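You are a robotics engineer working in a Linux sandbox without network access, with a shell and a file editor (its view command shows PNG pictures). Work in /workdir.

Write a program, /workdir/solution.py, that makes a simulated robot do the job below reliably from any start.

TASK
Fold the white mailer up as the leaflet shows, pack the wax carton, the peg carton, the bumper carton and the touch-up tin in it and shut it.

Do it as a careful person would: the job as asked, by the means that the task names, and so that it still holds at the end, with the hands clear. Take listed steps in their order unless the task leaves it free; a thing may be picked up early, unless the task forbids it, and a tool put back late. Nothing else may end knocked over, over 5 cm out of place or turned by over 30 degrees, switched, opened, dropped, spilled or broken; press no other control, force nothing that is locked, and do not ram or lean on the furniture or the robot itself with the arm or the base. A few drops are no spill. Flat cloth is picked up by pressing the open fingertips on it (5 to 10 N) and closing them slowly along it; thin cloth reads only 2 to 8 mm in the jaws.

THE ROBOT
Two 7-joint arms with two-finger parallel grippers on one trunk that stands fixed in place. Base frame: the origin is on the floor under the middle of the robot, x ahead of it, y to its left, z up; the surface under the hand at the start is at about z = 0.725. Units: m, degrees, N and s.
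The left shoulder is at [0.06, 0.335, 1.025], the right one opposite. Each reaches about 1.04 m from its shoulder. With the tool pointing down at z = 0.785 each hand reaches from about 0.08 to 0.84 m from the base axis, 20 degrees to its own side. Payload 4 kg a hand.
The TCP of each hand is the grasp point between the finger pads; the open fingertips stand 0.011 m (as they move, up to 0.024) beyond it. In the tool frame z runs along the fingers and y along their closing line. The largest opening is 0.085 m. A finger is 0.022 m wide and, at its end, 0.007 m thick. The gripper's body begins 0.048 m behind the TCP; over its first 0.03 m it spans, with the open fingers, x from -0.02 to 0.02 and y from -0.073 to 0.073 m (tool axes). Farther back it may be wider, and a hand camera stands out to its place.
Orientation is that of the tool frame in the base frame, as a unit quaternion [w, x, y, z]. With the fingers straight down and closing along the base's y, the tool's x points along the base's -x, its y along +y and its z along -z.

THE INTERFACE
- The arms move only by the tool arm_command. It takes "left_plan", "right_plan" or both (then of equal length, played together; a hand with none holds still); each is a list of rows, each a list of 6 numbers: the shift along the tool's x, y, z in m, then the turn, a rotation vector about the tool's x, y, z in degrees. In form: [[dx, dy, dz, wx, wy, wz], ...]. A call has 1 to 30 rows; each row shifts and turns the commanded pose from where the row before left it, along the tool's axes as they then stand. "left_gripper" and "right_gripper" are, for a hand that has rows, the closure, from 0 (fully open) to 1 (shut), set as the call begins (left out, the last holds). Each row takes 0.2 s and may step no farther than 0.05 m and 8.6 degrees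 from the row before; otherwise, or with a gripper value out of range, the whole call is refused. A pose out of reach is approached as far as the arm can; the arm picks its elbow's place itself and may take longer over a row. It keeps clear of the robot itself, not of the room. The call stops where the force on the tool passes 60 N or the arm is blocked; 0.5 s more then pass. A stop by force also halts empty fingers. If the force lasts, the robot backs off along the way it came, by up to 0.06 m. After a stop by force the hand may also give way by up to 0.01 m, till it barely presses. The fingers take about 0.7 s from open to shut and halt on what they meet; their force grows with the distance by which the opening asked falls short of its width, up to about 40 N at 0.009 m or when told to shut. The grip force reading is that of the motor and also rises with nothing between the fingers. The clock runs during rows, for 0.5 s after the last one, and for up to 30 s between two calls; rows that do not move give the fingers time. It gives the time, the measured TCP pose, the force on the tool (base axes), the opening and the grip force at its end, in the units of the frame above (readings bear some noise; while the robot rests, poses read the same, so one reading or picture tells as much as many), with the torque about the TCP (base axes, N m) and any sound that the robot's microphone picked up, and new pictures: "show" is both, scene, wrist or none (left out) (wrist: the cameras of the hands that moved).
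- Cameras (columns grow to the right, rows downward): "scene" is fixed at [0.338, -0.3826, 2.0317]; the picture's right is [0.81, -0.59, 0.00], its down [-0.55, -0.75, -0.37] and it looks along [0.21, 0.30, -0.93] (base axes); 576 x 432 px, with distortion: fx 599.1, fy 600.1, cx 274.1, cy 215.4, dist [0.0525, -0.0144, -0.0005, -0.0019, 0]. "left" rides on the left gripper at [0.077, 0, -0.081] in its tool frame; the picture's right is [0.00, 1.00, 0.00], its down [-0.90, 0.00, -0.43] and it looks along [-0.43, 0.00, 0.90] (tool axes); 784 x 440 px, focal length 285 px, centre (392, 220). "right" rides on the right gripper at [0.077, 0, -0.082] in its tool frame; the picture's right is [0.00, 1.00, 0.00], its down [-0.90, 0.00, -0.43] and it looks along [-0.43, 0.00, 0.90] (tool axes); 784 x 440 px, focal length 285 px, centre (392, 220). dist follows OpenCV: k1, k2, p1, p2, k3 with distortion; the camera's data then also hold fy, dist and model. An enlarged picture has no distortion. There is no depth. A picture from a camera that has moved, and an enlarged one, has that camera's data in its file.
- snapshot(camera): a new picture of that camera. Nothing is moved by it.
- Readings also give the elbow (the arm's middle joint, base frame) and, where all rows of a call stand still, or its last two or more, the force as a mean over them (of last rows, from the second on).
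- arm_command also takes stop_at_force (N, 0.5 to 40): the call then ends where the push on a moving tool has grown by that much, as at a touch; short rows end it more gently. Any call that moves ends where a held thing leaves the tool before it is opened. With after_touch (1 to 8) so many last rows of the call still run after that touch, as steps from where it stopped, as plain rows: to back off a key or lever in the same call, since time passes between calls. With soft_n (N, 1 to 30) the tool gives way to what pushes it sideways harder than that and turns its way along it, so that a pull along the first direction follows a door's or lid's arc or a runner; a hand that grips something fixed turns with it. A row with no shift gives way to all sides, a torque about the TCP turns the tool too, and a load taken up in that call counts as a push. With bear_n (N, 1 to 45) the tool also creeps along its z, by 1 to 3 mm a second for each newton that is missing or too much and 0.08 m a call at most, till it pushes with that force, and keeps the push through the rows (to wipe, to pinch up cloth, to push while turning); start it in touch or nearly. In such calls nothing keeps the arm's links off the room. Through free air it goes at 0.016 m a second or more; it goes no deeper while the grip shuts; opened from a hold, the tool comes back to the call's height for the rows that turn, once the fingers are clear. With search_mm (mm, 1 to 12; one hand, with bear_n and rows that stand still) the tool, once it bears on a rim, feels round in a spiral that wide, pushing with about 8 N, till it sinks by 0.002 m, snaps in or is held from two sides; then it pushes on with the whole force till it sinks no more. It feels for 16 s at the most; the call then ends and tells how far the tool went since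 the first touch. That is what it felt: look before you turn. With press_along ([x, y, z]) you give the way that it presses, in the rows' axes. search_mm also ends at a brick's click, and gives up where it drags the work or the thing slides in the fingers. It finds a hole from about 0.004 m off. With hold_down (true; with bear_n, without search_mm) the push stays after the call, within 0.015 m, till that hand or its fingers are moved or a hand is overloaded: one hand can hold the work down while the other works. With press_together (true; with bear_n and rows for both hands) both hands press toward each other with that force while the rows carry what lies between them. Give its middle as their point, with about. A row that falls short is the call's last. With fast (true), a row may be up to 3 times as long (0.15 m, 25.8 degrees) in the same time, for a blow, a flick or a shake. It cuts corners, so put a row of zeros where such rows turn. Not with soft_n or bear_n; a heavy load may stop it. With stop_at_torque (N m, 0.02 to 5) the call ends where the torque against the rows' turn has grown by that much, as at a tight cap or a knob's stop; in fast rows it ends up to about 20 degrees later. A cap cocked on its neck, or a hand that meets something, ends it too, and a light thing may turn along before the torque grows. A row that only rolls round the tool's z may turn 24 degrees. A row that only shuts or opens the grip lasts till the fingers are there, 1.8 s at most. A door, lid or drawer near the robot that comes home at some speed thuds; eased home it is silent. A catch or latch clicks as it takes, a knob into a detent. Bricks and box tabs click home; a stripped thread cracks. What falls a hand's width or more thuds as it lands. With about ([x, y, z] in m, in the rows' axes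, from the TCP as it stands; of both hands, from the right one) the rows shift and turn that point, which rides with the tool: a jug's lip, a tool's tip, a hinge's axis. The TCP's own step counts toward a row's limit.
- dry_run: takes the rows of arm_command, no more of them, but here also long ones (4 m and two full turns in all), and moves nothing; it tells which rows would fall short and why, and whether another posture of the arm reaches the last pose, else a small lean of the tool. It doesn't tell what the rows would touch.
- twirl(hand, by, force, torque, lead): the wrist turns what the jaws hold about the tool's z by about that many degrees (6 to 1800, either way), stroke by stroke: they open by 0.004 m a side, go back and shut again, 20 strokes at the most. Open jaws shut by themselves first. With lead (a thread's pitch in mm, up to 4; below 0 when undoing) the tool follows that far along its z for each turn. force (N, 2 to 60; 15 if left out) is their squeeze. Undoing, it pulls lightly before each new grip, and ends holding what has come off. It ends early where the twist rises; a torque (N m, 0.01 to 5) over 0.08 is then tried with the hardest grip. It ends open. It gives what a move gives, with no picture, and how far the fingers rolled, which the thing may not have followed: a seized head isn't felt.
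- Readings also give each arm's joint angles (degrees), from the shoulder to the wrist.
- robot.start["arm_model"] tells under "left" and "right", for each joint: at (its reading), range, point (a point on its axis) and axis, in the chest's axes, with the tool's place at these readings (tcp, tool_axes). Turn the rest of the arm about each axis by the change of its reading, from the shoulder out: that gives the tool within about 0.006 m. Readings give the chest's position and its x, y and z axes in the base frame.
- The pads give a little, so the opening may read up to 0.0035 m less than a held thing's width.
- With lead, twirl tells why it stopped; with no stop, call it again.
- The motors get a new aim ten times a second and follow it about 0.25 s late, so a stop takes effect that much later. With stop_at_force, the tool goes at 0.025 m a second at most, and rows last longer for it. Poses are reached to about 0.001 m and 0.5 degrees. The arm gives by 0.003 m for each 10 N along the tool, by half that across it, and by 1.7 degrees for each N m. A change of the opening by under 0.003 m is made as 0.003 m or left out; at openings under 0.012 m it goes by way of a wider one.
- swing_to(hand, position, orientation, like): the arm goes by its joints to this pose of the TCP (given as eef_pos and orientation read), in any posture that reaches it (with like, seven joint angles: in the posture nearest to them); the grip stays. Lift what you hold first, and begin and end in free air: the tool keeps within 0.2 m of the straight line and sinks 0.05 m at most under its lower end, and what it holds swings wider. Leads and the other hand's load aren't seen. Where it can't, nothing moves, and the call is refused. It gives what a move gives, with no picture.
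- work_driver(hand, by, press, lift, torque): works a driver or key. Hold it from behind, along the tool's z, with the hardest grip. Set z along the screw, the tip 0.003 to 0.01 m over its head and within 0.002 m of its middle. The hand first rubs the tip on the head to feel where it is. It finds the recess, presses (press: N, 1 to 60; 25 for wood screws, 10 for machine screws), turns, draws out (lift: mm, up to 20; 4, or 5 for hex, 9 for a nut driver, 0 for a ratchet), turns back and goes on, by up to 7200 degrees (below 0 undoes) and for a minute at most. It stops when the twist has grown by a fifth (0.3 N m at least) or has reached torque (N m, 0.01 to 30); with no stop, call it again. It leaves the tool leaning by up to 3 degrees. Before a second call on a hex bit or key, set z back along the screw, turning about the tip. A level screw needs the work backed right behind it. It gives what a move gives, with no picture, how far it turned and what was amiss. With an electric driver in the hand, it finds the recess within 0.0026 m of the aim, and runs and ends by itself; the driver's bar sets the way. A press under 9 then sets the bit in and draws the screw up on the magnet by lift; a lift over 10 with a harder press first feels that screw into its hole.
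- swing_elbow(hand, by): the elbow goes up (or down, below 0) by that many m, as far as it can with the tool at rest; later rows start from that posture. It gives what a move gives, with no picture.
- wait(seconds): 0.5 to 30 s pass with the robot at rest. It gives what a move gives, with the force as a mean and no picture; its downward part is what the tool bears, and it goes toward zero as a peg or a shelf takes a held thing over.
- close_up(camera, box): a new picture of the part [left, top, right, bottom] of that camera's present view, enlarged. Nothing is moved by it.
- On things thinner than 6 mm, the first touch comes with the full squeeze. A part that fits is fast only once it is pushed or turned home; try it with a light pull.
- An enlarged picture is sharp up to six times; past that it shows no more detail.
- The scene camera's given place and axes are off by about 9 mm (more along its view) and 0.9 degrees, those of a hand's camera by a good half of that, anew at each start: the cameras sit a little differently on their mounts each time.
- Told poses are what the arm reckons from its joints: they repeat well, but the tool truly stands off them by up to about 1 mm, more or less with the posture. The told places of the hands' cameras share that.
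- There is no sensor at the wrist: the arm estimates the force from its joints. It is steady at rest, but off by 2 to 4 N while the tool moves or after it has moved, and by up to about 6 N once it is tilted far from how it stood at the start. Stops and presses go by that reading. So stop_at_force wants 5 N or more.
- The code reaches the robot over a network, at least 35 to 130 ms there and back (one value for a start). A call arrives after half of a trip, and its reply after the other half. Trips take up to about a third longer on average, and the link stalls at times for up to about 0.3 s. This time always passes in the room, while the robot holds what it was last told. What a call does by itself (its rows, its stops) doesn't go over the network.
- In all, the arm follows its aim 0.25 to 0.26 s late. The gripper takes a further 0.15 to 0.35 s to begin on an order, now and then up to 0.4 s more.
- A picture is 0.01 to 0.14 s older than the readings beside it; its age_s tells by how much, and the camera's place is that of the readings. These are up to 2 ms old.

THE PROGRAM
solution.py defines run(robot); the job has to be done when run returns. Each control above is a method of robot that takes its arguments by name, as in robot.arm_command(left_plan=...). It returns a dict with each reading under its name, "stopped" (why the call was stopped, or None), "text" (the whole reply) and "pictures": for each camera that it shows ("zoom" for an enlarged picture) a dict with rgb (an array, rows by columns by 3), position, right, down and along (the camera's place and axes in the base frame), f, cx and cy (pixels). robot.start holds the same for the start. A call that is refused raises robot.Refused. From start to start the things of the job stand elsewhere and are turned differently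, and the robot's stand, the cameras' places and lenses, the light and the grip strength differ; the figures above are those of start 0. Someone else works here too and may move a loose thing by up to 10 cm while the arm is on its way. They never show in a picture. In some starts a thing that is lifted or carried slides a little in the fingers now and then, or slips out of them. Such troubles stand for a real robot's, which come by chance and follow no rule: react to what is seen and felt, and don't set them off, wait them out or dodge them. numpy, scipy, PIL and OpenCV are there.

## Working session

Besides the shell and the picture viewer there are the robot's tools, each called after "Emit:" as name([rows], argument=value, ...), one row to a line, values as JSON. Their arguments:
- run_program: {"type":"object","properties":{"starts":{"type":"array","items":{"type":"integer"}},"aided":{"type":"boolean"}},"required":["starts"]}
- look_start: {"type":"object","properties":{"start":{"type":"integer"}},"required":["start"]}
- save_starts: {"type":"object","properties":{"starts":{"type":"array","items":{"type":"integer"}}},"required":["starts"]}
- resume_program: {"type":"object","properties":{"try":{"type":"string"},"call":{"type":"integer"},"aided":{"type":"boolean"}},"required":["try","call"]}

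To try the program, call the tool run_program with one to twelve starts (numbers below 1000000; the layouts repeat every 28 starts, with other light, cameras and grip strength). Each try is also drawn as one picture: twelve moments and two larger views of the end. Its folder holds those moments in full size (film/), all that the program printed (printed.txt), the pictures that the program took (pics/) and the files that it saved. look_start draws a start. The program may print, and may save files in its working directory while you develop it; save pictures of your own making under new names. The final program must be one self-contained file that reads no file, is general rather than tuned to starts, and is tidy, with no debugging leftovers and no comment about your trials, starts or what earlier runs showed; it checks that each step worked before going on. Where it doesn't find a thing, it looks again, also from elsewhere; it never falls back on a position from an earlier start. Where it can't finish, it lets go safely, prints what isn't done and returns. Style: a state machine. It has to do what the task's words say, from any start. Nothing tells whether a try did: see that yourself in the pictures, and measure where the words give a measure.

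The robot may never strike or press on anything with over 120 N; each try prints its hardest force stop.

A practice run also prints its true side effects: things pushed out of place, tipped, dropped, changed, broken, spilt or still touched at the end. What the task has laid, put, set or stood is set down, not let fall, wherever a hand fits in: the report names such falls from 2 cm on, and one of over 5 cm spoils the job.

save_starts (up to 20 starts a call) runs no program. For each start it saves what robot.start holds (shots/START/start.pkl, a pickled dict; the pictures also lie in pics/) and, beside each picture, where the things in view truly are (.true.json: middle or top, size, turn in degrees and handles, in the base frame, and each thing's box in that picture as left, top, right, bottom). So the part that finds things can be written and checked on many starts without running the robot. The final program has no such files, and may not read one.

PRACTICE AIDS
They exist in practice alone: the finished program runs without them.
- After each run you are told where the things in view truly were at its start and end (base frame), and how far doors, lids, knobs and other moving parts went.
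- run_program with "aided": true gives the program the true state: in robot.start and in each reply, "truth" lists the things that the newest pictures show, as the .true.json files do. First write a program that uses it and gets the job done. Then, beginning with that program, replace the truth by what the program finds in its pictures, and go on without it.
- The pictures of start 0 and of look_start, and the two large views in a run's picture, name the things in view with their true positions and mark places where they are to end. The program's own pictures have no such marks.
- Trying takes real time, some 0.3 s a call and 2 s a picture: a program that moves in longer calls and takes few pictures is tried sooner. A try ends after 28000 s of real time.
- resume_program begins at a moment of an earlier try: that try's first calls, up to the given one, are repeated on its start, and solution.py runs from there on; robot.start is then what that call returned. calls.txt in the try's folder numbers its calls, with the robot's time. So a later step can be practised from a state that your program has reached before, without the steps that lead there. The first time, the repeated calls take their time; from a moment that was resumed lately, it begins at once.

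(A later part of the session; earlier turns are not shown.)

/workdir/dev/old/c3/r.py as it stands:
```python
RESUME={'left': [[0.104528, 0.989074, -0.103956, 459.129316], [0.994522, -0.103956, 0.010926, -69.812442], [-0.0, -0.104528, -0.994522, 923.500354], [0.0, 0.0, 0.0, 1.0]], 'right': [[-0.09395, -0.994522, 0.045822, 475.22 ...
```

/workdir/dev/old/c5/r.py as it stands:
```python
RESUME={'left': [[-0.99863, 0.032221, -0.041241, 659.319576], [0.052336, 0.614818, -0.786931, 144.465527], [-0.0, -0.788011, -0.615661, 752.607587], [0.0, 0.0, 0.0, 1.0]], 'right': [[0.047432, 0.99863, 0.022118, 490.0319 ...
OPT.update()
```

```bash
cd /workdir/dev; ls; cat all.sh mk.sh; wc -l *.py; cat r.py
```

```text
aided.py
aims.txt
all.sh
core.py
dat.py
dbg.py
dbg2.py
drop.sh
ds.py
ev0.py
ev1.py
ev10.py
ev2.py
ev3.py
ev3b.py
ev4.py
ev5.py
ev6.py
ev7.py
ev8.py
ev9.py
eyes.py
f1.py
f2.py
job.py
kin.py
kplan.py
last.sh
lib0.py
log.txt
lrun.py
lsim.py
mk.sh
model.py
mont.py
old
p1.py
r.py
rect.py
res.py
see.py
show.sh
sum.sh
t1.py
#!/bin/bash
cd /workdir/dev; ./mk.sh core.py dbg.py r.py model.py f1.py f2.py p1.py see.py eyes.py job.py dbg2.py
#!/bin/bash
cd /workdir/dev; cat "$@" > ../solution.py; python3 -m py_compile ../solution.py && echo built
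    51 aided.py
   268 core.py
    12 dat.py
    39 dbg.py
    55 dbg2.py
    17 ds.py
     8 ev0.py
    39 ev1.py
    25 ev10.py
    21 ev2.py
    11 ev3.py
    16 ev3b.py
    16 ev4.py
    40 ev5.py
    30 ev6.py
    17 ev7.py
    16 ev8.py
    16 ev9.py
   124 eyes.py
   325 f1.py
   103 f2.py
   249 job.py
    57 kin.py
    19 kplan.py
   152 lib0.py
    24 lrun.py
   179 lsim.py
    37 model.py
    14 mont.py
   188 p1.py
     2 r.py
    20 rect.py
    14 res.py
   260 see.py
    11 t1.py
  2475 total
RESUME={'left': [[-0.969857, 0.016174, 0.243138, 440.015404], [-0.076834, 0.926598, -0.36812, 128.867977], [-0.231245, -0.375705, -0.897425, 1110.114489], [0.0, 0.0, 0.0, 1.0]], 'right': [[-0.966585, 0.016174, 0.255837, 435.556345], [0.110634, 0.926598, 0.359411, -126.591344], [-0.231245, 0.375705, -0.897425, 1110.114489], [0.0, 0.0, 0.0, 1.0]]}
OPT.update(saved=b'eJzt3X+sHMd9GPBdHsWjaZpL1T/CWormGbZjon8oMuA0qqF4Xq0gSsVKRlVASIEY4k/5EaYkhnyK5Yb1rCLIlFCiMuBTHCBtpRYtzBpom/YPwwlSv1XoQGmTxomdBEHtVsuwiIXaqI6xUq2i015v9/bH7Ox3Zr8zO8N3Ot4AEt/tzs5nZ3Z+7Y+7DXc+e+/9vpeFfzI6eMHfHN21/vjNvz8L//3CDWc3j2yeGF3Yc+aRU6ceOHvy+Imzo9nCjSOnZwvf8/CjD53+7K0PHHvkzIlbH3r01ObJI2fOHPns6MLeB86cOPbIw2c3zzx6bHP0xdkWeczRheHDx+dRvjg65D05utM/Ojo/um908JB/6MYnRxu7L9xwfPOzs6Rnm+x48PbR00/N1w4u+HeM7r333runs5D/75C3OTr69J1PHf/PBz/w7JfZ+t13n3gx3ffO6B/t/srPfuD/3R/9ndvv+h8f2rh//YGf+Ym//Lt/cP/6S7/w3S//WfiR6Edf/c2/OPyFH9I8t+H96+W/n/7q6Cd/6r+8tHX5H374g7/2j+9ff0++/MF1Md5f/fljT330hgPrTzx65bmNX71//XP+PN5otjsXdp068fDZWQFlpbjz1IkHN0cbw409WUY39pbZ3DX78K6n77ztTx7asf93/v3+6KFfPfr+v/69V7d+7FtfPPylL61FP/cL/2bnGzd9e2vP6F3Brx39I/rE5F/871t/43doBrRTG8w+3Dgrqo/URbXxbqig9oYX1+70/tWNd/r3De7M0vr87KCcOfmpDdU+/ujLk1N//M9+QP/0n7/v9/7Wl29c3/O3/+3P/p9PvLH1nac+8cp/+87X6V1/8qlv/fS3j2wde9tPffGv/uBPFft4MNuD39x3Z3jlbXeu//2dxR48euGGk5snHjo7+uToYHu7nYd2fj7fjzDd/fT/vPJfv0+/+htP7Tv+Wy9teUX46E3/+u/d/aGn1ovltIxXrn/2n77zA//xvWfWPTCM5/Eufl6yvo4H56vev+iuX/lfH3z/X2z94j3nfvehm75X7d+7PvGdf/lg8MvrxXJaxivX3/uV32XvHX/G+f795b/7/rcO/Ycf0K+8f/fX7jj63ap8vvbat//o6R98fr1YvlXGK9f/dPhne/zP/2Lkev8a6TXCr//xU1u/LKTPx/vCT/zwvket7N+JCzccO3XiyBmwLt5z+uK8oT36Yb5POgf1SR8/fVFusak6jJsxx/KUZKED6C8MnAtdhcQlSbOPiS4w7AJ6C0RXmOgKtFNImnEXUGAaAsk+pksgTHWFToATAkdCfWivlRDqAb6OMDQROvu9thBZEVKujrkRxlxbnwiRNQVJ1xpxPWLdxOZCbEUIi3pjQQhgwTs3lAqagxwspIPpABB8E4GAwiSYPuFWSIhC0BxGYWFMOYHriCwKzJ5A4VJi3JEWBc1hVCJM0yEkMAOByQQwD3lszWEUFiYscS7EPiRQ4TMmgMA0DUJuTehAmDbW9BJkg2jIl58ohLLUNAUoD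6S/EBPbgjiIRkVBRCoh6iOU+94Q6hSD/oJXHOGILz9RiHUEcZgOK2HgSJgl9kvzRIaQMNQXxGF61m9ezf4d82tEQWsYbU0EEu+N+T/EkkBEYXo5/z8/q+RKZVjsRS9hHlK+KdbCwJ4wfc6WQGUCH0RBaxhtCc+JCxqCb0Hwf8mywMTUvA93C1oDdUt4HMgDV/8tCN9rAy1BaxgF0ttmYZ7nEA8gzqaXVYjwAuKKwLTRD9FrJMR4oftS6DUXyDUSNIZRyRUBIXB9qXshEDO1/QIxEzSGIG1hqCtQlMCNONdK0BjktIXB4gnMTNAYRlEAL/jXSggtC9wu6wq4QfTaCkWuI6yAG0SvscDyBfHiCLhBFBDQgxxuAGpUHfcC1ROIqYAeRhdHiIwFqi/Mdwo9jC6kMK9+6EFugQX0IMcWRojrTYoJU4gUkEBbQNcl5wJ2EAVKad2dUAxakes8YAc57CDKpxdoCdhBlBtwyk3cCe0lyoAdRKv0/Fc0Be080GoJcghC16VCIPUS7CCnKXBLsAKVJSmEpJVjbLeBPdRJK67tjilpRUV3rgwr+FvNJehhlOCESatOoPOAbBEpbefKcjG1wptogRgK+DNqdMchhhAroDsOY8H4QERoAd2DGwvokVQI+FIyPRBoAN+/CuF5vGB4IDQuGxseCJ07yMy5QIyEWEMwK6ZIQzArJi2Bmgg6pWTWv2oJRs1a78FE5lwgBoLeY4MmHQd+oM6C0YHQEowORKglUOcCMRAiLcHkULsXQueCFmAkPO9c0Os23AvEQIidC5Fz4WUtgRoIek9MX6+C3jPZbCEFvY7JvWACXAMhXCjB7Gwxus4Es7OgeCUggs5AbXYZSycPZkKkIZhd2lgGIdYQyIIKOqVkJLweuha0ZsbURIidC5FzQWtmzEwEreNgJGiVkpEQ6ggmgPsJmd7E2ETQOn0wmsxoXSNzfyXRSIh1BKOpRuRcCF0LepXVZDLz+86F8C0tpHQaub0Gl+yNvWCilwct4c0o28TKF/4lYb7Jmjshnm+yw5lQ9tk79QSqnQXdoCFEzoXQTGB4wQzQELR/tuiaCfhC0v75KG1B+2e8tAWDH2zTFGIzQGMy416InAvhogr46ZJpg8MLpg0OP9VwL5g2abxg2qTxQmwo4KdL0cIKBC0YArDAgGWmDQ4UUnChTWECVTDTBgdOlyZQV2La4EAhgTpc0wYH5+EJYGFsKjAgsemLzgUoRM6F0FToTDku/jUFZEKZtbF/dv6HcYOTCVvz9OtR1rjBqYS8jZG+gmIy8xgPmDdphZDu3/O+A9Pegmoys8V/cCI0wgIL6KnGSnAqoKdLyyBA/dJtzgXU5ID0EIaokusjEJRAewgMNWagBWAUpcsgoGYHrIdA3AuoORQW2B4hQM000QKwv+6FIUbQuLoECdEiCBq3+6CN7QohUADxW17wMGfAGrf7llVADKMaNxQjQEAMQf0EzEC9DALpJWAG6kUSXge2ZohhlDZSSRXNI7QiqIYLaGuGKKWGkCoGVbDWYOoSEwQKpy85BcLkoSFMFEce7OMwF516CtP1TkEsCWkbhwQfc3lRFKR5iIGNB5hLpOJ+agkBQvDFVKSlJBE6B7l+AtEWIsWoaio0JzOhZh4o4lpES5DmIQK2ZtqCpy90dkwNIdEVpgihkWCsKfjaQihmCiF0dn28kEeWCmF74wFG4CvnRFfId09HSMRMdQmBbh7GunkgU8SRJlwasa5AdYUoWyCdbAAbZ0Ln77fxQqgrsGq/FIH2EeqcIwVPU/B1hVQpALVyHjXuEFidxkRXwL2fq4+Ae2UGJyS6QoASuDTGiycQLuvbKLTfGKIh0HxFR8fEpxfpCkw3D6GZ0HGk+b5aW5jqCu1cNYIs/3+NFlJdYSBbYU0YylaAsUyEQLZCJkw6hFDclshWyISiXuNnAhQlcJOZcYcQidsy2QqZEGsKvmxFl4A8y/Jfk2euEUhrHzuF4ey/x4bACqzQeU2gtQtqgdYRQ6TQOlC6AhETEIVWg1F3fZzQLrdmKMcBY6HsnfUF9RDEWgIVEyhDOVoaC2UCnYLmj2O2BSYmIGayFUOdh3Y8fUF9pNvxZEA9DlBhuXoYNRGILHNQ4OpF3CmEPYUILbT6FT1Bcd27FFpdn0oYtLZXCFF7oyZtTWhFQQqyHaxDLBNUpTRsRVPc4SgFsTIo69KwFU0hVG2XGeVh0lqCF563JVQ9HBVWxHDieQham2MEYiSMW0vkwtuEFarOVUuoRxqKF+r8ljlFCUJRqoagWohaS1pBfOG4piApAFjQyANtba0Q6pYlCKqpQJXeuLVEJQj9BkqIyiVMIYTt7ZoFoBKqjXECQeeBteKohCqjwoFQHWnWiqMAOKFZXVVCGaf95gIoxO0N0UK1rfJ5K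U5g/HLVl9pb+ccKtLECIVQLlALXwxGkUKYn7XGkQrODjNpJC4K012wG7ojuQgrtb2dgheahjqXCsLWpUuDbLsEJZWm2XxXSKTQOhFwgrRhKge/hGgI4jB72Bod3sSJGBG/YJUykr18JctaPsn/yGO1cwYFPZJofPnEPs/BIwa4PrmR7FUyB14dihIB7bqEhlBX0tfFd+aqs4EMTYWdeOIPnWqXUaLST/DNfzalSCPmUSJawn1eNV6XCuPXUiIbgpVGZXmOQa1THLEqzd1cLjfL2bs7TY1NhoG4I2QLW2ExHyMMuKgqt+9F3NDZgSiFuC4NWHlr3o5vfwlACYO9QFUYZiHoDtQD1Dq1S4oXIhpAlOBEXlKEdvePBaWhS0bqTzwnSe6lawmBLSIkq4xsI2T7LBKBUOx5rBieoVC7E1oTpYViI2rE7HjoGp/FE2FlWxw/tCPPxrA5cfCB214PTkDCUClChmgiDpsBVR1nzUYUQ2CZL8uXmxyJAXUBXHiAhK5aomaUixAZCtAZs9JlGWpwQAZG7hMtQ0b5fQ7il8+FvqHoMGiXO7WTYjtv9dDkk+DIBiNstgG3OvUDhsyMoLuK7EJBAYMGkSUsFcOYLjlfdQghsFvC760Q4zwu0iip59NmklAawEBsJYF3y+cW1EEFxOwVwHPX558prIYTiMiPh7XyJ1EmYCeB8ZggLUFRDofHkehUVvvpH5WnPA/jOHh+8BGYowJtxQl0d4euLpEuAN7urHqjrRgtfm+vsXOHNuC8T1gJ8Rd9ojMuSBfIQg1E7O1c4D34tOxI8SIgc5aFOIQSjdnbfsiNd1eL6SMK57RTgCuLjhc7uW3JTCbgBL7llwAlboBDD27G2ILllwAmknbxcoGiB67fgxicRSPshAtkFfVbtAlxxI3iz+rvgtIwpuw1YCYmmUK6oBEluuV2AK65EqL+pXe1itwBX3BDebNAWJPtSH6gYnndIhPp71F0x+evUVdz0G7d4XdvhhYBbX5aYJ/wNBdZ67EYWk3/eszjWCZ83tCC9zxjw61mdXdKxHS2Eqn5I7zMO+ZSCKgulIH1UqfzBk6qOS+/RNYR8hyJekN6vD8Q8SIVBozRIVfJBx3a7DguCdF/8RinWZ8pBR+l6H2nsoeLGTVOYVdIIl4f5RXADYVj+0SnsFoRIGlNSGsMuoRmv3aTFqXNLGCCFatwS5XpLBpeiL9aQ/WpBbJqkFqikFH9cEG7RErgpWyG0Nx0Iwm/BApmCxRyIgvR6dVx9lrQMOgUPGOWEfCeeB7ZlTUHylTICC1NRkO5dJfiSCl8KQqfBC9IvBpJGDZAIo83R0Y3hxp5D3pOjjb3nR/eNDh7y7zl9cfbpk09//PRFcK/yIJsxJ0SyXFKZ5UF2XpFITssmt9sSJDNDg99UlCWU6nxDVhmk56jSE47OHgwrRLIVuj+fKf9iOJOt0RSILJ0xdS3Iqqs9QVpddX+KVVoW8upqS5BX18iWIK2umgKTCtLqGtsSxsS1IK2umj+vLAWmE+eC5NqBdtcnFyTXP3QFk1dF6Y1BiynoDRDuXxVl9LorW8KbdgTVw/jSNeFbRpCXUqQjGL27070QL5ZAFlPQGiDcC9RE0BogFlTQGiDYYgpaA4SRoNV9GwHuBa1SQqZ5tfFJ50hjpxph45NOe0AKCfZx/3ZATjWiZssMrQvCrwdqHWicEAMPMWMD4qGjaev32LQ6b5SQCJmNdARUKYWet+tI8zM+oGrrLN652+qPehPjtyOAWYqD9LH6s94pEGYyM8miJaz6HGsJBCEk2ZMnE1p9Dh0I73gle31qGbQAnBDNZuF1HjSvVVJ5wlUYvzYTkiqm5vk6Jg9Xs3l+xMqPsZ6AqUv5137qASLUEx5ACvULqnSvhTJ5wlXImkLYfVe0hzCrRmndReq+WQsBZC86G9cHLHIhBFOu0mkCuMlMMEHc/pYE3FTjfFIXku5hwAmXIm+r/Dt2Ilyu66r2y8FwU41x58NRfQXujXO67Q07IWv/NgE64KZLaf1n7Ebggnsh0hW0r5ssgxDrCmQlIAJdPEG713AvsOtR0B4fdIHrUtC/zeRecDPl6yPo38haBkF3zqc91bguBYPbTNehQBZRCBdNoNenEOkJbCUggj6gO/leCZjA9AW9yfcOgzzoCSbP/SyaoD8R0J0aL4Ng8syM3sR1GQRynQp6U2O6EhCBGQh6U+NlEEwAvYnrEggmjxhfCyFaKMHoIebrTjCZauhNjZdBMHrEWGviugwCWVBBZ2rsXqArARGYkaAzNV4GwQi4BoLO1Ni5YDbVWApBY/JtNtW43gSzqYbO5Pt6FiK0YHqkF0lY3FKK0YJpv4QXDMcHHYE5F4iZoDE1fodzwfBA6AhsQfPgfuK6WJNv4lwwOxnVmbia9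a4uvn5nLphV1wX7Oio1EbSurf9N54LRgdASjCqTruCxrR9qEnqllHcBLoXydxyZM4FE83+15k5aQlD+oSOEOsKu8g+dYtISqkCdC8S5oDMYRUaCzmBkJuhUVzNBp4cyE3QaRGwmMOcCdS6QRRK0vz8wDxpNzlDQaHKGgkaTMxQ0mpz2NxSK4F5gzgXiXMBXV+2fxLxmAr5BmAr4BmEq4BuE9vdey+BeYM4F6lwg6GJaXAHf5EwFfJMzFfBNLlxYAd+oF1fAdxvR4gpscYT4mgpa0wITgbq5JscJzM0PuPF5cCNwU2Oq1Q26F7BA8/Xw7oXQhdB4PaFrIdDqQhZViF0IXE8xdCNw7VhL0DgbrYmB9Nz3tvYinUtM1Y7Lhc/1E6pDMZCdN/pAQ9G7kJ+WG0mFnnmYFiXly865BhaEfEbgWJgRvux8BRJMnn2QC0M7eZhOL8nm+kPdl52P5ad5GoLqJOiw/CQMFgKo9BQHIlWchIVwHsA6xuSE4iQMFgZgS6SqPGi+vAQWiFSYKCoCLPyIc4GAgrwyZYdNti4GBWogMD0BHDfMBHgIoiCsFqiWwDSFrFCJYh1WkF/ZSBS+PUHvjUQs0hdu0BKogSA71JJXFIcGguRASARwqbz7Hqt2QCMPHYKsZwIFZiLIeiYrQjzfCl4JpbUD7nK7BIIXBrAgn23MBUllgtKSnFd0CZLKZFGQlCIsgF2uRSGAO0S5EKnWQ+URwN1VlyBpELAgezW6WmDgSqjEiaQhmglQiZsKVEcIIQHex1ogaIFKZmpdAtyooVpDJfMoqwLY5LoEuNuA6iWTzEG6BLhR2xQkTRJOSe8kSFuYGgqSBgMLYLchA9qv0W6EEE7JKA8UKfgSuDsPsBC1EvLhxYo8xEUEoiPErcWKPJSR4UbdFvKGAzXqTgFu1O2dzQWoyXUKcKOWCFCDkApjfkvp2jrkedW6/jNWxrApwLmUCFrX4aqDpl5bhXmdC00EpiNEkrxBoaoWVLm2h1AdNIIT5tFia0K70syjtWuA/DhUacDdhkRoH58f6RbgbKIFsAiaaSCFeVbbx4d2C3BBhrDQPj4KoUwDbvYSoZ03hAA3apkQicuZXKjiqteWgfQQwDitlIrlsWS5Mg0KrZWl1GpyCqFKg+gIYoNQ3YDQE6qUfoZOX+BWq4Qqv2C3IZaGkFJVxKobQVUaYKMWBSGlUEsAI3WUdyWoHiRLtAShzugJ4MFqdXGNtW9Wi1V3mibwxhKheWk2QQl1N8mUa6HSeLVaTowFsRNt7musKYCxlEKIEuo0wMoUqoR6OUUJYDEJQmNfU20BqhAqgWss0M4BaUDFpBIipMDFU68VS+M1T7klmAZVrhVjRFghlpRBa60ocAWovsfOpQH0X4LA6jV8c0cLwKEeSwW+21U/icClAeyKXBibCEClEwYIbg1ffuonmfk0qIbwh0YC0RBCbrH6ee9EGbMp8AcqMhLauZ1IBXwe+DTadUIu8MuJUgBazjPw2sYepL2EXUxToGhhXleSvdzxaAtX8uUTvNBII9/5kN/XhpDJr7ww343WZjhhOBUfQwnF1S/O8zDWEEIhbpb/V+TCy/PjGrcKFykMxRv7jbVBviBb2bxL3SFEjchMEBprg9zfwabpfnOhuGcoE17PSocKWeh6jKwpFN+Ap+BaMo2yUiNCFroehYubwjAuygNYG8wPi/iUs6YgbNRYWzxpJz6c0yWo79U2hXk7Y0Lkri/rSB5egfwfn39asyJQSICfN+n8ShMsBNBa+DmHTgF+PKbMOUYgRsIAWgs/b9IpSJ4BhdYO4ajUTGDFanitliB5FrfMOkJgitQVeSgriDuhrEwIoQOQpVFWptCCAKfhK9dCMXXzUO5ZZCqEQZfAsALceSfc8hDekM7XxobCWDZQ1oH0E+K6OqaSNAKsAA8PEde3HVZu2P0jA7AQ1lUglaQxwAryGzzl3ymcCR8rEAhIs+GclZ8kicxXdn3XT9Ia0uypOVp8SCSJzPeg67t+kqnMJJs9Frl7Y/wxeFvaR0hmhVe+VvnqOIjAbUlZoMogmcoksx1Mh6UwgAXZXSWUMM4KeVAKXqjatkOQTGVy4YlKgMOgnzD73/yUb3o5VgtwBqtAYCHGCD5KoBIh2zqa/31FJnh9hW/GXQLL10dqQVJK0ayMzxfCi1KB9hSC8XwfX5T2baQ4Zsoge/p2ME1JIbwi7RcCjCB7+nY4vcoKQV7j5xt3dN+yPAyn8TSh5SfJxoN+wuVSeElaDj5GkJfSfyqFZ+SDTL6+YwiSCL89nN60VeVBupcYQTI+/PZwskWqPEgFlq3vGIIkwp8PE4bIAzUXLg8nV+u6FMu2Jn0EvraGsq3zmtgxjErmGjMhqgR5ErJnuhDCeDh9vBLkxTDoJZxH5GG+t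VqQnGPNhG8i8uCpD5NKSLL8d+ehvMJrKnT2rUWD6BAYKEx8nECy1ZGxEOfrUpWQN4hYLVBQSHNhjql+52JoLnjuBVbOyCZMUVulD8xygYBC3uf73YKvI2QfqvEoqnZQLXgaQlptUH2Ye6lyEGPTzkEuaCRafBpzwvQ1VQoUL8yLojGdLlZdUZUCmXYOQcNGHuZVK2ngr6mEYNrZfQ8beWg8c15mTyUMy0qCFrJMlPtUCnE/Qbz2O6j3uRQixeY+XuAeKC7/KoVQtb2BENR/YQTWKfiiUIchRqBoAagwqGu2ZAEE6dOcXjX+cbvT3o8ALUSS/Ws0Wb99tAZYAexbhi2hfdT9boHJ260v4n2E1pb1uoYQteJ0C1QoCT4QQYC+Mss6BTEVPgRCWxwApTnbw9Hm6OizH/wHfv55Y7ix55D35Ghj7/nRfaODh/x7Tl+cffrk0x8/fbFjV7gkzcN1I5CVsBCC2WtCVsJbT+h6NmIlrASsYPras5WwEpZRMH1J3/YIWXlcahMWhWKpePJmX8hC5EZg/LrqJMbmcWDC6rQ6OtPpMSsCbcd4sxgfIr13F23hhTKE2fqIYIUqoiAoEtA87FsSQT73wn+NRbZnOgJUJ/oLrf4FSwibKWYVIb5SGArilRBDAf0U9bC6/agpIGpJz+OAqoeNi/66Ana7GN8mDAWNIArMuUBXAkIgSyD0OjlfEKHXSeGCCL0m8iih1/RuQQT7nes2CGwJBLoEAlkCwXrnug2C9c51GwTr3fc2CNa7720QrHff2yEw5wJdAoEsgWC7c90OwXbnuh0CvnN907mQGAr4zvV158IbhgK+c73qXPihqcCwgnEe3AsUKxiXEsEKV5wL3zMV0J2re8G4lNCdq3vhRVMB3bl+c3EFdOdqXErors84D2jhOWOBIYUt5wIuQAJdAoEgt2XOBVyABLtz4+0R7M6NIQHZ9aXuBWYsIDvXHnmwe2kDEuxeeOghTHoIDLUp7iSrj4AMoECXQCD1+udcC2n/S5egUHeuk/5to0NI+tcrUKi7b/eChXoFCtXhnVgYtNVCYmFIBYWq+x5bGFI7hHOOhKoRjKf97xZ0CWHvAQ8WWCVEzoVY3m28Il2DEGgljOUC7pJAl8AU3QbuNE4ikGJt4l6gE8fCRCW81EeovsRNFAIywEL1Je4gdSRUHWqQ9h5GYaHqjAapozZdJfv4xFHPVxVNdM7NCFQLsaNRtO76EkczgVro3xxkAq3W9wU6BeQgoC+Q3glvv2Dx0sa2CRYvnmybYPG5kG0TLF482TbB4uUZmcCWQKBLIJAlEOx1rtsn2Otct0+w17nKBHtd3/YJ9jrXbRRYGQP3zEQf4bJJstx0VyrQMsZtrJ1AZzivIaS7KZBCR+DP/qQCKQWToYK/KoUQmDaQehih+n26G8BElGHMV/ZuwaAPDFFC9dtu+kL2s0huhdhDHYfq1+P0Ba8xRHYLwZYmkP0+FEMIZT4nAdEUouYIWaW4VyRKYZ+mkH3XkwKC//NSgbZTUYWxMHxVxd76dTZWCAHTE0JhKlQJsURINGdOE0+YuFfC5W8IAjUTYnGeUh2HK+kBK4Inznkr4UV6ImwIxEhIWtOUKsH/S+78Q0iYEDERZYhaU966cn70Q+EaLxQRU6oDpOJx5oWrLIoBQS+0jjMnpPE0PsMLRnPjqH1+ViV47vQrk8b37Y2EsD2VqxJ87Ofu2rmPz4PR7BvYsSrB25+61dtpQaBS4babH/N28B2s0ew7bO9XnQcSebsazdpEAH4do0rvltlBGh5Y7ynE7UV1sXveHu/A4Z7CawphFvZ5N/MCMyHUwl5v36vcR2pfOOCR77oVbvanF9wK+4LGD+UQ+8Lwpq+vcx8tXdrghR0f3rvmVvDe23inoKVLGw3hjt2eY+Hl2/lPli6eNIRvHHQtNMYHWxdPGmnudi4IYRkE5lygSyCQlYAQ7HTfKsFO5zrrjNZdC6HrPOyTZsFS9y302A7ykDoXJrvlgp1SSm53LajeJWFnkDusEOwMQSrAzhCkFKhzgawEhGBlgLAhACfRWAHVMaUddU4poLqNpON49RfiPgKqY4q8/crjpRRQHVP08+oa0V8IH3MunOsjMITgTdW1ur9AFlygCCF4A7h8aFV45nIfgTQjMyiF85E9Ab75dz5St3210KzoCdg+Xuz4lVK10NzpMdjFXYrVLVMtNHduDHa2V8Z9hGZlgnf2cqJuNx0CEQTSTuHypJfQKJYIHJOupr2ExoGIxGLLw7if0Egx9FrTj8SfJhN12+8Ssvpafh0kFDM1nd7mseTc7l6Cl7+JtxaaiWUzmckdPYVgljDj4jYaYfb9ucktNysnG52CX989Kj5zIfv+3ITc0U/wPia8a4xPLfv+XEpS5UDdLXhlBSoEv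klYE5pvM2MNYZB938ZuHvhiyoRpoB6oNYTyLWHcsY6zT/YFroONs0/nrQnV28zqYpoLb4S9hXkC1eWDujZlArt0VTkVMBHqTiLKPlxST5iMhKpyZsKNl/K3xfcTBlWRzENVmzLBsyEMBaEqplx43zS2lIdIJItFvoU8zOsnJ5TFVC7qXVvnmQi5BUUxlYt690vzFHlh2BRIf2EoCB4vqC9OIIXWOxQJtzWzIhAh6pDbmloRhuJrMqwLnigE9dbEjkAFYVBvbedIz2YtwgJWjavqy1BowTsnktYF8RK8D85vxJAyvNAKtBRUJ4qTQQ8hwAgd78JWB7+qwAoh7iPUFZjJhaiXMCwFKhfCXoKPEHoB+cQ/D8RVHqqg6DZ+3Y6gaNR2AJ23CtkXIjuComOyJMi7ja3QjiDvNoj3gB2ByYRbdliqTVRaSsS1MLXVIohzQdptJNSSIG1yY1vHQS7YyoO0Ub9u6zio5gJ2BNVc4C0jMOcCXQKBOBc03jBoGLZ1tmFJUMwFLAmKbsOSoGjUbx2BOReoc4EsgSDvNmwJ8kZtS5A3OVuCvDJZE6QHwpog7fusCdJ+w54gOxD2BNmBsCfIWoQ9QdYi7AmyQ9032cP1n8y5IKlMfQXuGV/iXJBUpr4Cd7VT0m9YFCTVta/AXW93I/j8FX25sKOHwN+VYFmCX6WW88ALWd/3ZqtK9RS8z/EfWHYlXTwcfYX9/Idhfq2e2hWagfuN5S03QlD/ekfgRvDyq5/Z7tc/j2JZCEJv3gWmrvLgZ0JeTMSRMA8O61IRmHMB/AUPq2HoXBg4F8BfUrEb3AvMuUCdC8S5EDgXwF8WshoGzgXPvcCWQKDOBbIEwtC5gPn1vEUXML/a1jO4F9gSCNS5QJwLgXNh6FwYOBd854K3DAJzLlDnAnEuuDqfrsNgCQR/CQTPvcCcC9S5QJwLgXNhuATCwLngOxc89wJzLlDnAnEuBM6F4RIIA+eC71zw3AvMuUCdC8S5EDgXhs6FwRII8yY32hwd3Rhu7DnkPTna2Ht+dN/o4CH/ntMXZ58++fTHT1+0/LrrVViFVViFVViFVViFVVjIwJwL1LlAnAvaPx6a6P46ru5vDsfav12rJ+TPWVI9Qes3h+cPBRM9QaNU0/wpy9t1BfxJUPWaEFdCVJ3AUU2BoaJxjwPjNuAE1B6FnmERZQJiE+5ZYNT+CEJ3o66PgNGPXXcLdQbMfp648xeBJ70ykAldjTrxvDwbxj843rnleGjSGfFCV+bHcZ8MZEJXo06MD3ElMHWEjt96xAgd26d9f/Hd5puiZQJZAsHee5xlgr23LMsEi6+wlwgWXzDfeBNvLVi9IPqicwHOA7MHpMAyu8IESKtX198KkjwQewIU+vb+141AnAtuAcyssmcgroFVWIVVWIVVWIVVWAVbgbkG9F7ubiQ4n93Bb7axKjjPA1hK0ImXcUgIsHBiUxhDQmJVoNDCt5ZwlQEL1S+4w4aivnwfWhdZEYqLDcCFmek0tCIktCW8Xv5h50S0OMTP8IuKf1NLAmsJyUtWhaK+cJ3GG1HxYWJHeGH+D6mXjMtLoPB7vrTDE/N/tqoFaXWRdWxHaI0LSSXEVoR2r11f8YmsCBMiLrAtFA2OW1BfUwqtCEVz4BZ43PcjbAit7nPscd/xsCG8IHz+0uFKSO0ITzQ/zu9CVn/bEIT7CzF3jzOxIqTNBpfyd1E73qCHDEJzmBdSka/YiiA0h7lQdRo2BKE5JLwQWRHipjDm75aHVgRhNtF4MMWO8HjzY8w/srDfigA1h0JI12wIXxfGn4h7bmSybuNm3M3C+BNxnUb9V5/wNdL8HNZNemJHEMefsG7SY0sCa37mOo3YjiCcRqXe3qpJR3YEIaTeAa/xZSHrwsS7rRRSV0LV8U3cCEnd8SUuBepQ4LrWsRuB6/icCqz+07pQd3xvPu9QyDuN4qdZrQth1RxC10L5iJt1oWpwiSMhLZvD5MDbHQvjvdSNMCkbnLePuRTYNPGfmboRyt4uGryUOhXSWaNzJOQN2Z9Bw7JBOBEG+cOUjoS8Px1MvJ90KwzHXLdhW8i71iA/aXEq5OfwjoS8ayXnsz8d1dZ5p/FMrbkR2Euzv5IgciFwE8loaGt23wiTeZPOrWywjt0IxTwg+2di9+7AtCil4u26Vh/YrENWf8oG7UaID8/nAbFn9WFHPkRzoRhLHQmkGIiIEyAN89KJ3AkTrx585idC9oU9tHEVy86dJi4kednM+7z5S3ttpfw9XihGBn9q7Q7HLFwq/h1ndbR8qcPU2h2OaX3dON/nsBCesHWHoyHU05g8F3buP2ThfPHvm4H4jlxbQnWhbEv83RBbwnP1n4kbgQuxc2Ge8F53gviubPvC2LkQuxFer/+M3AjcnCW0KdRX7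a+6Ebi725frpVmqg9COkNTzlaaw37eUh3E9X7lULcxmfZEtIapnE/WNy1mD2+XZEp6ohToPM+GAtSM9rL8WUN8anfWsp20JaRBWwvlq6azTWLMlTGhcCfWdGrFb6ieMq5tMpFoaI4QY+43nWkhrIeoWJtjvvqRkXN6K455GRAgJ+itzJCkjct+WCruFMforcwEkiAAgxKex50e1UN8xSxHCC8ka8tzi/KTMbH3HDCOcT04jD/X5SZmH+iY4RgjGB5DfvzxffeO2FsSZBiCkJMRWpkuVUD91knQLk9s9bGW6NG0LrU4DECSFB4TL1SlUfbLmSqgHoBgrMIwwroR6eIi6hSS7pIy7YDCuHmmshRAhDLNoOIGVQj0AIYTsQdsYJySsnJKpfsO/tVlMs2OBEiasLJ2qD2g3aUBgWTykUKScagl51cYJ6ceIKLQ7jbaQV+0Ql4c7imj1E0ztTkMiRAyVh7LZ1ELdpH3pHT8NoWpwkLBjr1IQHkmShbKy1kNc7LXKqZdQPlhcP+gdDyrBSh7KUA+iEYlwtVVTqKcaEWKuERsI9TcQriDG6bj6n1GIu4V8UDe/wBgW6cZyIa954tOe6IDpl5Ksj3m8vS0uYHqNfJZl/GsSrboKzZe8Pl+7aQPApGLWr45Nv3YDdN6AEA1QP5kEhvZsSXL+YHxvAjgM8FmW6fkjUFfBtELdnz6pOg2okCAh0b1FVHV8UCFZuUZW5QECrF5JhOqqXSF2LoCATQGsSXaE4idgwJpkR5hPOcDmZlWQFJIV4Ur+f0khWRFey/8fOhTyAIyfloXYuSADrAmyumpPkBaSFYFN5TWpl1BdCqWyjrunUF9GpPIG3UuIqot8VFVI5sLE4wRFIZkLY16IXQhhte2YqArJWEjqbWMib249hGyvWSEEipokEdI9+4EfR+NDfmhpIXiqQoKFbPs1phJir85DpEpfIajn3x4XQ5kDmfCOUJ2HuLdAO34GwOMFNQALWStVZaEYMclsVCCKkUElsDoPKUAV5ULSNS8wEybFSW/2p3d7e3WxLZl49cO+esK0/oHqBLhCHRfbBrkgnWQghTFQbcttg/y2V9RTiNsPnFV9xDDJ7lR0AJ1C1BbCSsgsZZ+EEcKWUJf7sOsQGApRte2gn1C/Nax5kYOr/v2E4qZq2hLielvfhsB9I31aZcqtwCdqRcjSaFzliPiNO2sqQhgLQrObi/sL2XdWG0IzzdNQinpCXtCcIPTUFoSxIAgFf1svYVgVivz97mt9hLj+8lYtoGqnnuA1hdi6kApCaF1ImkLXiGwgjJtCZF+I8yjlmUjXtMVEiBoCqhfSFMKGENoVxuXj+VUcs+PccQ7UiBM5EFI+juFxVguNu7NGPUaX0Pg+pmFNUgtjPs5KkISoiMOcCaFzoYzjXnB2HNJGHBctbtKI89YUkkYcF8K4EceFEBdRuN8ssSxEDcFFHpqCizyEzoUyysCVUDVpZ0KV5NC5EDSzZE+oqqczoWrSzoS4jELeukJURnFWSqHzPFRRmPDZllDvs3tBzJMtYSJGsS5UTdp3JVRNuueJ4nYKcRlj4EqInAtVgkNXQhXDvVBe0I0sC3WTdiXUTZo4EupJJC2WxM6FVxWpmAj1aVsp2L76U8dgxRLTQa6zkFwJsXOBi0F7CgwEJkAM01N2AgpcatUXqGJDAX6UNaojVFeMQ0MB/o4Xl1r1hI8hAB8I/qCWQmwsQAeC39+yGCNjAXq0O2mvNy8k8Ot8cVswvrzkgW0uagthD4G2BT65oG8hgQeCX016FxLQ5ho9EO1Zk7LQEhpFQlumfmgdiKS11vjSzzy0DkSj0Fn/QuIPxAuw0LOQuM4vntecmF9roZC4zm+en+YeWyikuvMrvl8e8+t8sX0YBa779MXm69sopMa5oDgQtDJlFriGJtabTAj7C6SupCxurhraKKSyzUXZn58TVg2tFFIxCuV/Hm7jFgBVswr6DQ1VoGJfUQVipZDmhzqSrAmtCANpwyV2Cik7EJL+k/YaP/mEZAeUhpYEIhvrUQ/fYMLQUpWRB99SlVEE5hrwbnEu7HQurMIqrMIqrMIqrMIqrMIqrMIqrMIqrMIqrMIqrMIqrMIqrAImjDZHR088+2PFz/hfGJ46snls48Tx0TOjg3dn9wG/cGHn8UcePpF9vvDuM4+cOrW2uXFi7dSJBzfXzp48fmLt5MOjC3/j1MnZx8by0YX3VJHPnPzUBhf73Q8+cup4HfvEkTNn8+XvPHPk5NkT+YqjR459eu0zR06dmi2t0q6TGV14Vx33wTOPPLxZRL757OaRh48Li9cePZ1vyqd16uTxD51d+8zJhz8129Fqf+ZCuUNfuDDMspDFOeRf2HXs1Mljnz47OrTj0Vv/P/q7GlQ=',start='pack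', drops=dict(wax=72,peg=70,bum=65,tou=140), first=lambda job:setattr(job,'wings',None))
```

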